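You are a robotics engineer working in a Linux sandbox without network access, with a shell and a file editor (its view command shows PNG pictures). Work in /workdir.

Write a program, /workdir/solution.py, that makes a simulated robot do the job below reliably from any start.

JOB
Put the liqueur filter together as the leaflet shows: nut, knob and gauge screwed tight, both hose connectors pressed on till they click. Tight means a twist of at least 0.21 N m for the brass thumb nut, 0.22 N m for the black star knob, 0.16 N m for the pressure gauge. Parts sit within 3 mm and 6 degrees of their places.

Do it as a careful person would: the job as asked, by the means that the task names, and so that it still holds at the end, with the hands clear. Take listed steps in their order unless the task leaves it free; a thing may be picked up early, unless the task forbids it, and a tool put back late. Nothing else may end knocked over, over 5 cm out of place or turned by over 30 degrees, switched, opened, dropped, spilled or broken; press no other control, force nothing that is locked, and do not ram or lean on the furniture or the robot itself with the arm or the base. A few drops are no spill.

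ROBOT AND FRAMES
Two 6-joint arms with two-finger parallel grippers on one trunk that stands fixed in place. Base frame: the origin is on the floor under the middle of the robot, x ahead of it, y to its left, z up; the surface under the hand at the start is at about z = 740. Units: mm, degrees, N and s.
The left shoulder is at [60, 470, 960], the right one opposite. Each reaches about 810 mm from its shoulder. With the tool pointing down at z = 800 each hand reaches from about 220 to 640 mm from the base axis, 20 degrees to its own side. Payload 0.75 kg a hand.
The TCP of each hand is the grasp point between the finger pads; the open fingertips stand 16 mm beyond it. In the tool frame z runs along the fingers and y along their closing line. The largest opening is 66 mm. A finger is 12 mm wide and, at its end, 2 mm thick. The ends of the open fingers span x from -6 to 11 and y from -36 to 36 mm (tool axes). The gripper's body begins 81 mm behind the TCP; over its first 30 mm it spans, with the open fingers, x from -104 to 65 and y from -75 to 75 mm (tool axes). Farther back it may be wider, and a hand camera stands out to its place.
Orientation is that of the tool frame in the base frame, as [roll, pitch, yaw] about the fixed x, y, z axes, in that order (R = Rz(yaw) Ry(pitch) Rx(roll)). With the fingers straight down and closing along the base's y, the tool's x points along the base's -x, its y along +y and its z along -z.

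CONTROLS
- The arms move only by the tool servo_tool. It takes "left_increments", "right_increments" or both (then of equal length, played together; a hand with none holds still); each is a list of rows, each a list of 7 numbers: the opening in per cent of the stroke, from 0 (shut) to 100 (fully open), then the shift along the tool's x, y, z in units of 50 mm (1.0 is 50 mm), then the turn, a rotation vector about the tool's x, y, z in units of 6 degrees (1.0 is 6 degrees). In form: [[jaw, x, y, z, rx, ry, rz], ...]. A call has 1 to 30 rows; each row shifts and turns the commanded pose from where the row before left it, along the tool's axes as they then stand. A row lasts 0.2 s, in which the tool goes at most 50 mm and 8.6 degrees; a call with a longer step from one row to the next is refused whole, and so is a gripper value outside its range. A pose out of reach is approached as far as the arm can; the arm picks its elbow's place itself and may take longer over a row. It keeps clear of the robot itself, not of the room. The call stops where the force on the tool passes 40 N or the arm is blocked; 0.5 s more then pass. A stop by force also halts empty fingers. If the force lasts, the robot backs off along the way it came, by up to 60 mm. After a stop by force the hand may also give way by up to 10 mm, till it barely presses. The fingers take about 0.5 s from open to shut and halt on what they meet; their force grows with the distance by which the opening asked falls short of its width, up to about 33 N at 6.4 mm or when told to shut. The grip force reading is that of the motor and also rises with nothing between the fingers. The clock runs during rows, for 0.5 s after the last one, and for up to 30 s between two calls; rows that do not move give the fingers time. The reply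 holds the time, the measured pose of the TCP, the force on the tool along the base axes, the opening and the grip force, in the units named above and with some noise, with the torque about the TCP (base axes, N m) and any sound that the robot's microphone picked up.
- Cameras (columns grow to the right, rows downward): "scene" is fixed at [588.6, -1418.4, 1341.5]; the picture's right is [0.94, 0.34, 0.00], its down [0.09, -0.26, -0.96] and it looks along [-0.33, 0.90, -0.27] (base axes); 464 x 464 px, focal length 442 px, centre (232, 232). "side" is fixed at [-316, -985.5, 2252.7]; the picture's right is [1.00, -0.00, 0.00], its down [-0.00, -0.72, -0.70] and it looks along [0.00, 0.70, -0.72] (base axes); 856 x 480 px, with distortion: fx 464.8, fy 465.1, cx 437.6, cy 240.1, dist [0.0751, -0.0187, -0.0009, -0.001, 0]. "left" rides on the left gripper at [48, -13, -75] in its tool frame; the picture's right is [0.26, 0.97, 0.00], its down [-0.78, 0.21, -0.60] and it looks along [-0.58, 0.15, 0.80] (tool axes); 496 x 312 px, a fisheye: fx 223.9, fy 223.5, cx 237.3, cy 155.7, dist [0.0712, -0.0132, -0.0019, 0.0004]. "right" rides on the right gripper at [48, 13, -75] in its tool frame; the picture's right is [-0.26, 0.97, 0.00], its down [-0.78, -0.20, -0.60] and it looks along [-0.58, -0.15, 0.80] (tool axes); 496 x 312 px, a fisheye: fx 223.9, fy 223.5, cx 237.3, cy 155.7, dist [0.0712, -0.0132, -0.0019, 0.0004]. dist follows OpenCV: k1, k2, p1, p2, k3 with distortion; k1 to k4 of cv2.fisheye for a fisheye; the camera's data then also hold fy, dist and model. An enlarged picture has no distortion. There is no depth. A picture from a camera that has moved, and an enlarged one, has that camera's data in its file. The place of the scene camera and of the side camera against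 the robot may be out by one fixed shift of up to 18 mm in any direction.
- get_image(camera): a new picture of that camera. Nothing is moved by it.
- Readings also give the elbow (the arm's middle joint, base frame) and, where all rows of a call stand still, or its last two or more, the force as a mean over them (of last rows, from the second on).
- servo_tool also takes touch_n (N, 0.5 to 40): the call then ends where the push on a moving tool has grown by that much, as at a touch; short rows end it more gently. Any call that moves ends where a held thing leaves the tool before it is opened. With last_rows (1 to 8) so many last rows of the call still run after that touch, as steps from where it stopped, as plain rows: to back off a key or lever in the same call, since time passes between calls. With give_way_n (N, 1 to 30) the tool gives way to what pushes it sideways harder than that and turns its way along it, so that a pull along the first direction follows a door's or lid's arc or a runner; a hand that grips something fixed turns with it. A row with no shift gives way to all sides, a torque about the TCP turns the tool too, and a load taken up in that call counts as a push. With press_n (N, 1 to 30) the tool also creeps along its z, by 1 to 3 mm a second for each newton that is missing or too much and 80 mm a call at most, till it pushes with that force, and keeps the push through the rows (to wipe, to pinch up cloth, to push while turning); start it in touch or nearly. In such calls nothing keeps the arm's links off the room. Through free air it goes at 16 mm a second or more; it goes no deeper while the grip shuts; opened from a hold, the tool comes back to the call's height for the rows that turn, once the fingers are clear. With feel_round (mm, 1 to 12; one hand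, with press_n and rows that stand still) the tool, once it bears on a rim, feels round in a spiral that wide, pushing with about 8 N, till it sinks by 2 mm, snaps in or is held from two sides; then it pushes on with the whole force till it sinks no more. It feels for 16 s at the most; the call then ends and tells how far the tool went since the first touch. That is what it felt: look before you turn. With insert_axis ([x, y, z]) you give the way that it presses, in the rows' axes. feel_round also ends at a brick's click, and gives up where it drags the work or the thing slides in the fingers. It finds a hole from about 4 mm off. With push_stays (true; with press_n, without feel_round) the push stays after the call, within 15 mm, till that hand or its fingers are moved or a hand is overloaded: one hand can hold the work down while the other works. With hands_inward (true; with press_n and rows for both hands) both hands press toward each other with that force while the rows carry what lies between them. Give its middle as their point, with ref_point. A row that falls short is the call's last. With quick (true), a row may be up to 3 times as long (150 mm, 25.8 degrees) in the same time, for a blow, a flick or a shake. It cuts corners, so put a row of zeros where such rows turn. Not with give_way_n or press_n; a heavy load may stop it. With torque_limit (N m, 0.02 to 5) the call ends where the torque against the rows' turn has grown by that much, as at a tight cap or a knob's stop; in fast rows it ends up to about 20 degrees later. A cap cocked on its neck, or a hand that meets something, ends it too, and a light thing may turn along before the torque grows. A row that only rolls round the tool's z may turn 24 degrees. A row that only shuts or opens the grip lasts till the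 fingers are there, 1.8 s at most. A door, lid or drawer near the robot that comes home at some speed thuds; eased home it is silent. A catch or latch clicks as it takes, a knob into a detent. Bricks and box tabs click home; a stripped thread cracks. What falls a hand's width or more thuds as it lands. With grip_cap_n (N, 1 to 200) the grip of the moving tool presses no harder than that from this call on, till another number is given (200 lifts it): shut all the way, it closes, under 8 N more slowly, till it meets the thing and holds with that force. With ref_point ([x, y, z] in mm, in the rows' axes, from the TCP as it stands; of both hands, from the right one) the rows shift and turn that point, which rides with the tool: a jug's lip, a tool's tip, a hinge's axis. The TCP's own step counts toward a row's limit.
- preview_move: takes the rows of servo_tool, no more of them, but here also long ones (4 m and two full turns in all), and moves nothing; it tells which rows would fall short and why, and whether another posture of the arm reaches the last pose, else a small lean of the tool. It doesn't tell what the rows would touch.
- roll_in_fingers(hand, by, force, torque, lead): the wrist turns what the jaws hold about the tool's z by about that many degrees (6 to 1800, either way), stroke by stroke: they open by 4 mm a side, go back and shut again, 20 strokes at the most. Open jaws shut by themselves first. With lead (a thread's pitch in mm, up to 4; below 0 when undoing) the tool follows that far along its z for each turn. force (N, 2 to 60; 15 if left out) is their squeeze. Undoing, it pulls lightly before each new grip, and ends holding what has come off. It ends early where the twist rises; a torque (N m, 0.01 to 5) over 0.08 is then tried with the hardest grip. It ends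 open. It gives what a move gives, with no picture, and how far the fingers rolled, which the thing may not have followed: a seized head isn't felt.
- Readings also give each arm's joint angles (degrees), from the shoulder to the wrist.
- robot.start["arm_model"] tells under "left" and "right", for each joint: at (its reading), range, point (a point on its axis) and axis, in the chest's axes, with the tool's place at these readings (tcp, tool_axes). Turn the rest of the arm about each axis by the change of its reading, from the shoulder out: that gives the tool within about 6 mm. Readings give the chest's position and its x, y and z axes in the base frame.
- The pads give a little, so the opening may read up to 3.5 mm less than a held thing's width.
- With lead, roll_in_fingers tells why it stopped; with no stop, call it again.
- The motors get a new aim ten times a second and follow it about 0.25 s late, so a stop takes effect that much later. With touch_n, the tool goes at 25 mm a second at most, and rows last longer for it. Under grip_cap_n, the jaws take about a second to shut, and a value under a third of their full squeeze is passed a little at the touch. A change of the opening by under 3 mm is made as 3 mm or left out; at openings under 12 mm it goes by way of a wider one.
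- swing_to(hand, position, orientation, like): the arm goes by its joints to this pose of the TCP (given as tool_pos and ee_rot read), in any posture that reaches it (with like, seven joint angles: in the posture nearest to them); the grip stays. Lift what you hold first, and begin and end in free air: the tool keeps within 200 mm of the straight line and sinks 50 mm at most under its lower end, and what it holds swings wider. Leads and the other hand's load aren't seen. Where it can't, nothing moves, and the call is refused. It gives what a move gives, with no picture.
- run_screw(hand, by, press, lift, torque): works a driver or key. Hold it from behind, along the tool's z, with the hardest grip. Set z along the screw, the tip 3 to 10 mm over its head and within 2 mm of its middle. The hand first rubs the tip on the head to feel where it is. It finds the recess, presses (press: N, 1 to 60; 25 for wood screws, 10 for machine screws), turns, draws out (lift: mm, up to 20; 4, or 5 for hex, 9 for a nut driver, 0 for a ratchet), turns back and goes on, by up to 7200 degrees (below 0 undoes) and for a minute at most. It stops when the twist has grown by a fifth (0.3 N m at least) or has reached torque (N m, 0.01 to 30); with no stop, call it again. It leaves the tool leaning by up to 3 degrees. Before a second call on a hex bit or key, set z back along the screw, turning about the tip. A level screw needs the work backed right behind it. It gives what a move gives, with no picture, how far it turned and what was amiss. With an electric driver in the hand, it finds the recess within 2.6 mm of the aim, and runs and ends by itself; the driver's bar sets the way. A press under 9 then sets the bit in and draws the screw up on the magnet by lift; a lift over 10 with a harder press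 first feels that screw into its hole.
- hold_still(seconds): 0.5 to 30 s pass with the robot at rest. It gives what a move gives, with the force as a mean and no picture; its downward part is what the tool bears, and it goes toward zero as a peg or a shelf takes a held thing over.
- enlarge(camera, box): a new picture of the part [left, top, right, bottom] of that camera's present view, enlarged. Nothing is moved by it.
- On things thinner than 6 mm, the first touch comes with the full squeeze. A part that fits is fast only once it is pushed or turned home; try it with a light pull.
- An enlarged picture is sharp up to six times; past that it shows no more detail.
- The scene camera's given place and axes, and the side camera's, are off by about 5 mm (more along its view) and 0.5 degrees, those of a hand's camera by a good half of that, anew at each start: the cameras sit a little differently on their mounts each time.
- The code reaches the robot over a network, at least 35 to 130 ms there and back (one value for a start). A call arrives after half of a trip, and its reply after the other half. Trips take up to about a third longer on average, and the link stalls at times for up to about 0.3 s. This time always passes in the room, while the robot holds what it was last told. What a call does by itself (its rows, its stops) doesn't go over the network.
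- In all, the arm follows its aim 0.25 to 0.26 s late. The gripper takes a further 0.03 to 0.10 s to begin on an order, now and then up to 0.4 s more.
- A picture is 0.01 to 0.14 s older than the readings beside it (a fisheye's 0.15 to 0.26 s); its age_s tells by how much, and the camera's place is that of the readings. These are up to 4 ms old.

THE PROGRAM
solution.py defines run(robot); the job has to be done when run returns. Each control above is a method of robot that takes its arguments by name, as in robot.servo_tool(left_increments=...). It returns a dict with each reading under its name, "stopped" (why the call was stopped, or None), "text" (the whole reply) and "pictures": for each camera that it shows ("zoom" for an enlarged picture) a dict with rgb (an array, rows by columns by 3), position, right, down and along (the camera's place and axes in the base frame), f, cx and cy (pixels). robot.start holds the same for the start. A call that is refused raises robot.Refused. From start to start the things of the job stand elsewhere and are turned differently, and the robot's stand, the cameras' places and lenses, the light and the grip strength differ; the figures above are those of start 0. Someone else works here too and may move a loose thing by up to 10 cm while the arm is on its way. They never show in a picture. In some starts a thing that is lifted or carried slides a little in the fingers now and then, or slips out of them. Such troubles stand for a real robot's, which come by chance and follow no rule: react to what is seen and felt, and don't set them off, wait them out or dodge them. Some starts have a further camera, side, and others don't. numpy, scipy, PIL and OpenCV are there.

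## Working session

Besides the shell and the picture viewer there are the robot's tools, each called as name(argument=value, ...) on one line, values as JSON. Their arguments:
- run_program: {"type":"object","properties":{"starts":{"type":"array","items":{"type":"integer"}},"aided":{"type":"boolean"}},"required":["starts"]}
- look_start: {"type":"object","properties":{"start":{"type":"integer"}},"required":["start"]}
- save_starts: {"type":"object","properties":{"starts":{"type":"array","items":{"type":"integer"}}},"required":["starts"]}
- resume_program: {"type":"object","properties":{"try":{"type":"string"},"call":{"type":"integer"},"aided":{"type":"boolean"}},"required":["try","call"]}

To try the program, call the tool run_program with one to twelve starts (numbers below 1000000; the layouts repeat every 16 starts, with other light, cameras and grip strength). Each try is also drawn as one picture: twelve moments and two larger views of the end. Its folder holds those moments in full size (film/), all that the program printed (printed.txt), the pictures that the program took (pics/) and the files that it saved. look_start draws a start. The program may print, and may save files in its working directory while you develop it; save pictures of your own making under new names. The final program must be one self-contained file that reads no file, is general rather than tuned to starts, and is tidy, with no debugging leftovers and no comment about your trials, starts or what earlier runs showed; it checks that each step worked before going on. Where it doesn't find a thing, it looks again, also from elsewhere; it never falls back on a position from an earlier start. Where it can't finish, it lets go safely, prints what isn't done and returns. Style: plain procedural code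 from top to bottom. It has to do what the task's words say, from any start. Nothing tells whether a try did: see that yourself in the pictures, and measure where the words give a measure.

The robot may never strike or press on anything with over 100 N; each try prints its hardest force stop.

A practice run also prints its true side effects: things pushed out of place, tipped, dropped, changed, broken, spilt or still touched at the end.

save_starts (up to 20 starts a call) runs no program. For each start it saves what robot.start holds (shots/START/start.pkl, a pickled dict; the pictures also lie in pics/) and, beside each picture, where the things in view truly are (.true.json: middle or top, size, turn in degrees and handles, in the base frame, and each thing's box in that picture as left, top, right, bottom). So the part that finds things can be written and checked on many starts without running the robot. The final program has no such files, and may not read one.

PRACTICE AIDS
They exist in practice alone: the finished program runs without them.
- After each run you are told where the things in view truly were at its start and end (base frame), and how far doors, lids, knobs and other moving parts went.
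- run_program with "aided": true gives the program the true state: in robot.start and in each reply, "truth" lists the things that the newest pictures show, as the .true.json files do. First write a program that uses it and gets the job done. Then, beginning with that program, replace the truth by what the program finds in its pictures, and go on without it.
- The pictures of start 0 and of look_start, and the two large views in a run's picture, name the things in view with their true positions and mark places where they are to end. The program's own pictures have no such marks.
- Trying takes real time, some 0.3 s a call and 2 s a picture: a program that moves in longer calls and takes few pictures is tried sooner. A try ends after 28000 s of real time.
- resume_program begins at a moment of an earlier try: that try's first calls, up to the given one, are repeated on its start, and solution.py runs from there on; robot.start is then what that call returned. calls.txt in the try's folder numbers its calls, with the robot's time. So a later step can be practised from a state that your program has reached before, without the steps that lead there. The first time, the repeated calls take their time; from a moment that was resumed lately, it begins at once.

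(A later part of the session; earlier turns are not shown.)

View /workdir/dev/v.png

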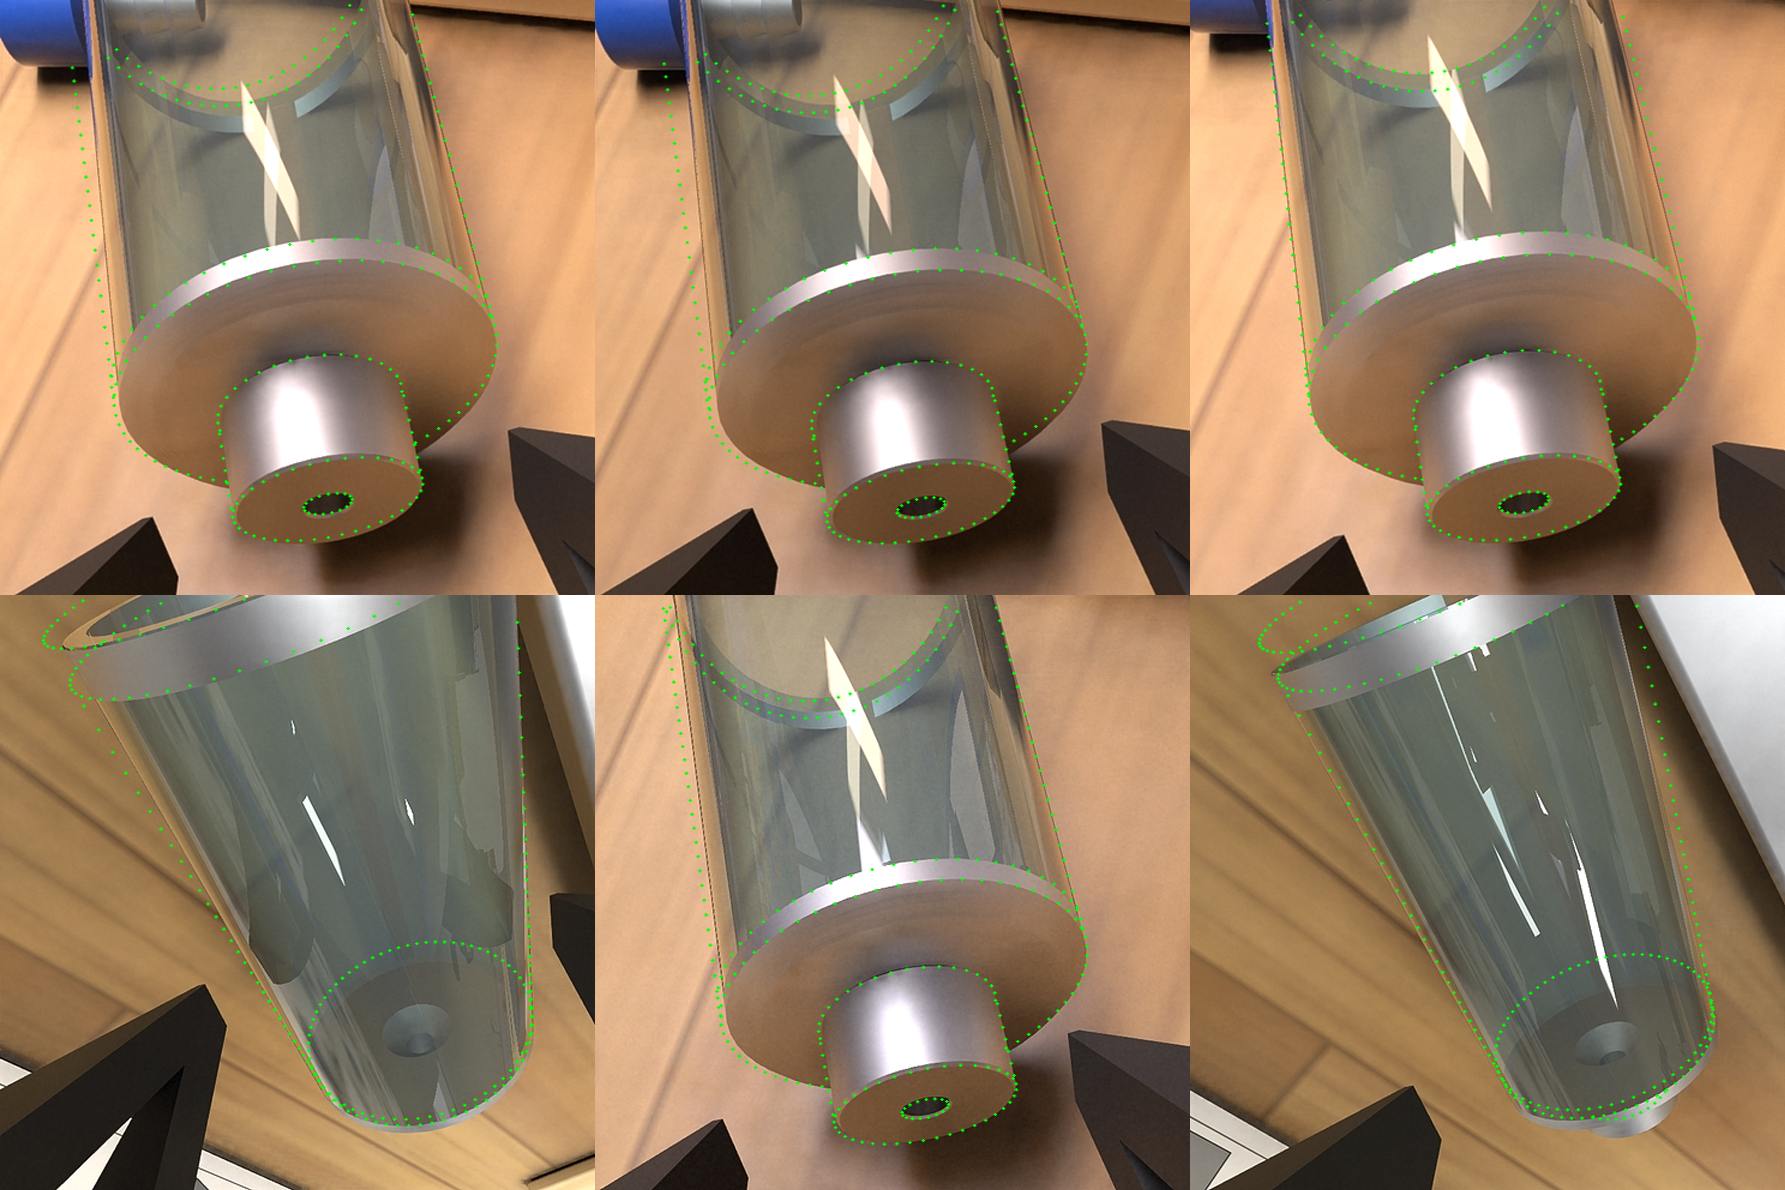

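```bash
cd /workdir && wc -l dev/src/*.py
```

```text
  225 dev/src/s1_core.py
  128 dev/src/s2_motion.py
  223 dev/src/s3_vision.py
  201 dev/src/s4_base.py
   75 dev/src/s5_parts.py
  304 dev/src/s6_plan.py
  296 dev/src/s7_find.py
  223 dev/src/s8_carry.py
  369 dev/src/s9_fit.py
 2044 total
```

```bash
cd /workdir/dev && cat src/s1_core.py src/s2_motion.py
```

```text
"""Puts the liqueur filter together: ring, discs and pads, nut, bell, knob, gauge, hose connectors."""
from types import SimpleNamespace as Bag

import cv2
import numpy as np
from scipy.spatial.transform import Rotation

HANDS = ("left", "right")
UP = np.array([0.0, 0.0, 1.0])
STROKE = 66.0
UPPER_ARM, ELBOW_BEND, FOREARM, HAND_LENGTH = 305.94, 11.31, 300.0, 199.8
JOINT_LOW = np.array([-170.0, -100.0, 23.0, -135.0, 14.0, -170.0])
JOINT_HIGH = np.array([170.0, 67.0, 170.0, 135.0, 122.0, 170.0])
FRICTION = np.array([0.27, 0.65, 0.38, 0.12, 0.1, 0.3])
STIFFNESS = np.array([2.0, 4.3, 3.8, 0.8, 1.45, 0.3])

# Sections (x from, x to, y from, y to, z) through a finger, y counted outward from its pad.
FINGER = [[(-3.5, 7.5, 0, 2, 16), (-27, 30, 0, 20, -47)], [(-27, 30, 0, 20, -47), (-20, 22, 0, 22, -81)]]

TABLE = 740.0
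PLATE, BOSS, SHOULDER, ROD_TOP = 24.0, 32.0, 117.0, 158.0
NIPPLE = {"red": (-66.0, -28.0), "blue": (66.0, -28.0)}
STUD = (65.9, 31.9)
BASE_PLACES = [(430, 0), (430, 130), (430, -130)]
STEEL = np.array([0.99, 0.99, 1.02])

S = Bag()


class Trouble(Exception):
    """A step did not work."""


# ---------------------------------------------------------------- geometry

def length(v):
    return np.linalg.norm(v, axis=-1)


def unit(v):
    v = np.asarray(v, float)
    return v / (length(v)[..., None] + 1e-12)


def from_rotvec(degrees):
    return cv2.Rodrigues(np.radians(np.asarray(degrees, float)))[0]


def to_rotvec(R):
    return Rotation.from_matrix(R).as_rotvec(degrees=True)


def plane_turn(degrees, i, j):
    c, s = np.cos(np.radians(degrees)), np.sin(np.radians(degrees))
    R = np.zeros(np.shape(c) + (3, 3))
    R[..., i, i], R[..., j, j], R[..., i, j], R[..., j, i], R[..., 3 - i - j, 3 - i - j] = c, c, -s, s, 1
    return R


def about_y(degrees):
    return plane_turn(degrees, 2, 0)


def about_z(degrees):
    return plane_turn(degrees, 0, 1)


def angle(a, b):
    return np.degrees(np.arctan2(length(np.cross(a, b)), np.dot(a, b)))


def bearing(v):
    return np.degrees(np.arctan2(v[..., 1], v[..., 0]))


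def wrap(degrees):
    return (degrees + 180.0) % 360.0 - 180.0


def swing(a, b):
    """The shortest rotation that takes direction a to direction b."""
    axis = np.cross(a, b)
    if length(axis) < 1e-9:
        axis = np.cross(a, [0.3, 0.5, 0.8])
    return from_rotvec(unit(axis) * angle(a, b))


def pose(R, p):
    T = np.zeros(np.broadcast_shapes(np.shape(R)[:-2], np.shape(p)[:-1]) + (4, 4))
    T[..., :3, :3], T[..., :3, 3], T[..., 3, 3] = R, p, 1
    return T


def upright(p):
    return pose(np.eye(3), p)


def inverse(T):
    R = T[..., :3, :3].swapaxes(-1, -2)
    return pose(R, -(R @ T[..., :3, 3:])[..., 0])


def carry(T, points):
    points = np.asarray(points, float)
    return points @ T[..., :3, :3].swapaxes(-1, -2) + (T[..., None, :3, 3] if T.ndim > 2 and points.ndim > 1 else T[..., :3, 3])


def shifted(T, by):
    return pose(T[..., :3, :3], T[..., :3, 3] + by)


def backed(T, by):
    """A tool pose drawn back along the fingers."""
    return shifted(T, -by * T[..., :3, 2])


def turned(T, R, centre):
    return pose(R @ T[:3, :3], centre + R @ (T[:3, 3] - centre))


def between(A, B, share):
    R = A[:3, :3] @ from_rotvec(share * to_rotvec(A[:3, :3].T @ B[:3, :3]))
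    return pose(R, A[:3, 3] + share * (B[:3, 3] - A[:3, 3]))


def gap(A, B):
    """Distance and angle between two poses."""
    return length(A[:3, 3] - B[:3, 3]), np.degrees(np.arccos(np.clip(((A[:3, :3] * B[:3, :3]).sum() - 1) / 2, -1, 1)))


def pointing(heading, lean):
    """Tool axes with the camera behind the fingers, which lean towards the heading."""
    return about_z(heading) @ about_y(180.0 - lean)


def circle(radius, z, count):
    a = np.linspace(0, 2 * np.pi, int(count), endpoint=False)
    return np.c_[radius * np.cos(a), radius * np.sin(a), 0 * a + z]


# ---------------------------------------------------------------- the arms

def forward(arm, q):
    R = about_z(-arm.side * q[..., 0]) @ about_y(q[..., 1])
    p = arm.shoulder + R @ [60.0, 0.0, 300.0]
    R = R @ about_y(q[..., 2])
    p = p + FOREARM * R[..., 2]
    R = R @ about_z(-arm.side * q[..., 3]) @ about_y(q[..., 4]) @ about_z(-arm.side * q[..., 5])
    return pose(R, p + HAND_LENGTH * R[..., 2])


def backward(arm, T):
    """Joint angles for a tool pose; a wrist out of reach gives an elbow angle below its limit."""
    d = T[..., :3, 3] - HAND_LENGTH * T[..., :3, 2] - arm.shoulder
    far = length(d)
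    slope = np.degrees(np.arctan2(length(d[..., :2]), d[..., 2]))
    upper, fore = (np.degrees(np.arccos(np.clip((a * a + far * far - b * b) / (2 * a * far), -1, 1)))
                   for a, b in ((UPPER_ARM, FOREARM), (FOREARM, UPPER_ARM)))
    q2 = slope - upper - ELBOW_BEND
    q3 = slope + fore - q2 - np.maximum(0.0, far - UPPER_ARM - FOREARM)
    M = (about_z(bearing(d)) @ about_y(slope + fore)).swapaxes(-1, -2) @ T[..., :3, :3]
    return np.stack([-arm.side * bearing(d), q2, q3, -arm.side * bearing(M[..., 2]),
                     np.degrees(np.arccos(np.clip(M[..., 2, 2], -1, 1))), -arm.side * bearing(M[..., 2, :] * [-1, 1, 0])], -1)


def joints_for(arm, T):
    """What the joints read when the tool truly is at T."""
    q = backward(arm, T) - arm.fix[:6]
    q[..., 5] = wrap(q[..., 5])
    return q


def slack(q):
    """Degrees left to the nearest joint limit."""
    return np.minimum(q - JOINT_LOW, JOINT_HIGH - q).min(-1)


def strain(q):
    """How awkward a posture is: without end beyond the joints' limits."""
    near = np.stack([(42 - q[..., 2]) / 12, (30 - q[..., 4]) / 10, (q[..., 4] - 108) / 10, (abs(q[..., 3]) - 30) / 70,
                     (abs(q[..., 5]) - 60) / 150, (abs(q[..., 5]) - 155) / 10], -1)
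    return np.where(slack(q) > 0, (np.maximum(near, 0) ** 2).sum(-1), np.inf)


def read_pose(reply, name):
    return pose(Rotation.from_euler("xyz", reply[name + "_ee_rot"], degrees=True).as_matrix(), reply[name + "_tool_pos"])


def take_readings(reply):
    S.reply = reply
    S.clicks += any(sound in str(reply.get("heard")) for sound in ("snap", "click"))
    for arm in S.arms:
        arm.read = read_pose(reply, arm.name)
        arm.q = backward(arm, arm.read)
        arm.width = reply[arm.name + "_width"]
        arm.force = np.array(reply.get(arm.name + "_mean force") or reply[arm.name + "_force"])
        arm.torque = np.array(reply[arm.name + "_wrist_torque"])


def other(arm):
    return S.arms[arm is S.arms[0]]


def tool(arm):
    return forward(arm, arm.q + arm.fix[:6])


def camera_pose(picture):
    u, _, vt = np.linalg.svd(np.array([picture["right"], picture["down"], picture["along"]]).T)
    return pose(u @ vt, picture["position"])


def begin(robot):
    S.robot, S.arms, S.stack, S.bell_on, S.base, S.boards, S.parts = robot, [], 0.0, False, None, [], list_parts()
    S.back, S.clicks, S.busy = np.full(GRID.shape[1], 610.0), 0, None
    for name, side in zip(HANDS, (1, -1)):
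        shoulder = np.add(robot.start["chest position"], robot.start["arm_model"][name]["point"][1])
        S.arms.append(Bag(name=name, side=side, shoulder=shoulder, fix=np.zeros(12), seat=np.zeros(3), seat_doubt=3.0,
                          jaw=STROKE, held=None, clamp=0.0, bias=np.zeros(6), drag=np.zeros(6), tint=np.ones(3, np.float32)))
    take_readings(robot.start)
    for arm in S.arms:
        arm.aim = arm.read.copy()
        arm.mount = inverse(arm.read) @ camera_pose(robot.start["pictures"][arm.name])
        arm.lens = lens_of(robot.start["pictures"][arm.name])
        arm.open_view = develop(arm, robot.start["pictures"][arm.name])
# ---------------------------------------------------------------- moving

def forget_lead(arm):
    arm.aim, arm.bias, arm.drag = arm.read.copy(), np.zeros(6), np.zeros(6)


def send(arm, aims, **options):
    """Plays aims (poses as the motors read them), one to a row. Tells why it stopped early, if it did."""
    for first in range(0, len(aims), 30):
        rows = []
        for T in aims[first:first + 30]:
            step = inverse(arm.aim) @ T
            rows.append([float(v) for v in (100 * arm.jaw / STROKE, *(step[:3, 3] / 50), *(to_rotvec(step[:3, :3]) / 6))])
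            arm.aim = T
        take_readings(S.robot.servo_tool(**{arm.name + "_increments": rows}, **options))
        if S.reply["stopped"]:
            forget_lead(arm)
        if arm.held and (arm.width < 0.6 * arm.clamp or "left the tool" in str(S.reply["stopped"])):
            arm.held.T, arm.held.near, arm.held = None, tool(arm)[:3, 3], None
            raise Trouble("it slipped out of the fingers")
        if S.reply["stopped"]:
            return S.reply["stopped"]
    return None


def in_rows(start, aims, pace):
    """Cuts a chain of aims into rows of at most pace millimetres, and a turn to match."""
    rows = []
    for T in aims:
        far, wide = gap(start, T)
        count = int(max(far / pace, wide / min(8.0, 1.5 + pace / 3))) + 1
        rows += [between(start, T, (k + 1) / count) for k in range(count)]
        start = T
    return rows


def follow(arm, joints, pace=40.0, rest=2, free=True, **options):
    """Goes through a chain of joint readings. Each joint is led by as much as its friction holds it back."""
    start = last = arm.q
    aims, run = [], np.zeros(6)
    for q in joints:
        run = np.where((q - last) * run < 0, 0, run) + q - last
        arm.drag = np.clip(arm.drag + (q - last) / 0.06, -1, 1)
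        aims.append(forward(arm, q + arm.bias + FRICTION * arm.drag))
        last = q
    stopped = send(arm, in_rows(arm.aim, aims, pace) + aims[-1:] * rest, **options)
    if free and stopped:
        raise Trouble("the arm was stopped on its way")
    if free:
        lead = backward(arm, arm.aim) - arm.q
        slid = (abs(run) > 0.3) & ((abs(arm.q - start) > 0.15) | (abs(run) > 3))
        arm.drag = np.where(slid, np.sign(run), np.clip((lead - arm.bias) / FRICTION, -1, 1))
        arm.bias = np.clip(lead - FRICTION * arm.drag, -4, 4)
    return stopped


def straight(arm, start, goal, pace):
    return [joints_for(arm, T) for T in in_rows(start, [goal], 0.9 * pace)]


def glide(arm, goal, pace=25.0, **options):
    """A straight move of the tool to a true pose."""
    joints = straight(arm, tool(arm), goal, pace)
    if min(min((q - JOINT_LOW).min(), (JOINT_HIGH - q).min()) for q in joints[len(joints) // 2:]) < -3:
        raise Trouble("a pose is out of reach")
    return follow(arm, joints, pace, **options)


def wrist_step(arm, point, miss, axis):
    """Turns of the two easy-going wrist joints that shift a point of the hand by about miss, as seen along an axis."""
    q = arm.q + arm.fix[:6]
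    here = carry(forward(arm, q), point)
    across = np.eye(3) - 0.9 * np.outer(axis, axis)
    J = across @ np.array([carry(forward(arm, q + 0.1 * np.eye(6)[j]), point) - here for j in (3, 4)]).T / 0.1
    return np.linalg.solve(J.T @ J + 0.2 * np.eye(2), J.T @ across @ miss)


def settle(arm, goal, within=0.6, point=(0, 0, 10), high=2.0, axis=None):
    """Brings a point of the hand to its goal: by the whole arm while far off, then across an axis by the wrist alone."""
    axis = goal[:3, 2] if axis is None else axis
    for k in range(7):
        miss = carry(goal, point) - carry(tool(arm), point)
        along, across = abs(miss @ axis), length(np.cross(miss, axis))
        if k < 3 and (along > high or across > 3.0 or gap(goal, tool(arm))[1] > 1.8):
            follow(arm, [joints_for(arm, goal)], rest=2)
        elif across > within:
            q = backward(arm, arm.aim)
            q[3:5] += 0.85 * wrist_step(arm, point, miss, axis)
            send(arm, [forward(arm, q)] * 2)
        else:
            return


def as_read(arm, direction):
    """The direction in which the aim has to go for the tool truly to go the given way."""
    return unit(forward(arm, joints_for(arm, shifted(tool(arm), direction)))[:3, 3] - arm.read[:3, 3])


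def creep(arm, by, pace=1.5, **options):
    """A short, plain shift of the aim, which disturbs the hand's line least."""
    way, count = as_read(arm, unit(by)) * length(by), int(length(by) / pace) + 1
    return send(arm, [shifted(arm.aim, way * (k + 1) / count) for k in range(count)], **options)


def bear(arm, down, share=0.75):
    """One step towards a plain downward push of that many newtons, without any shove or twist."""
    J = np.array([twist_between(arm.read, forward(arm, arm.q + 0.01 * joint)) / 0.01 for joint in np.eye(6)])
    excess = np.r_[arm.torque, np.degrees(arm.force - down * UP) / 1000]
    aim = forward(arm, backward(arm, arm.aim) + share * np.clip(J @ excess / STIFFNESS, -5, 5))
    return send(arm, in_rows(arm.aim, [aim], 5) + [aim] * 3)


def relax(arm):
    for _ in range(4):
        if length(arm.force) > 4 or length(arm.torque) > 0.2:
            bear(arm, 0.0, 0.9)
    forget_lead(arm)


def feel_for_hole(arm):
    axis = [float(v) for v in arm.aim[:3, :3].T @ as_read(arm, -UP)]
    if not send(arm, [arm.aim] * 3, press_n=8, feel_round=5, insert_axis=axis):
        relax(arm)


def set_jaw(arm, width, rows=3, **options):
    arm.jaw = float(np.clip(width, 0.0, STROKE))
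    return send(arm, [arm.aim] * rows, **options)
```

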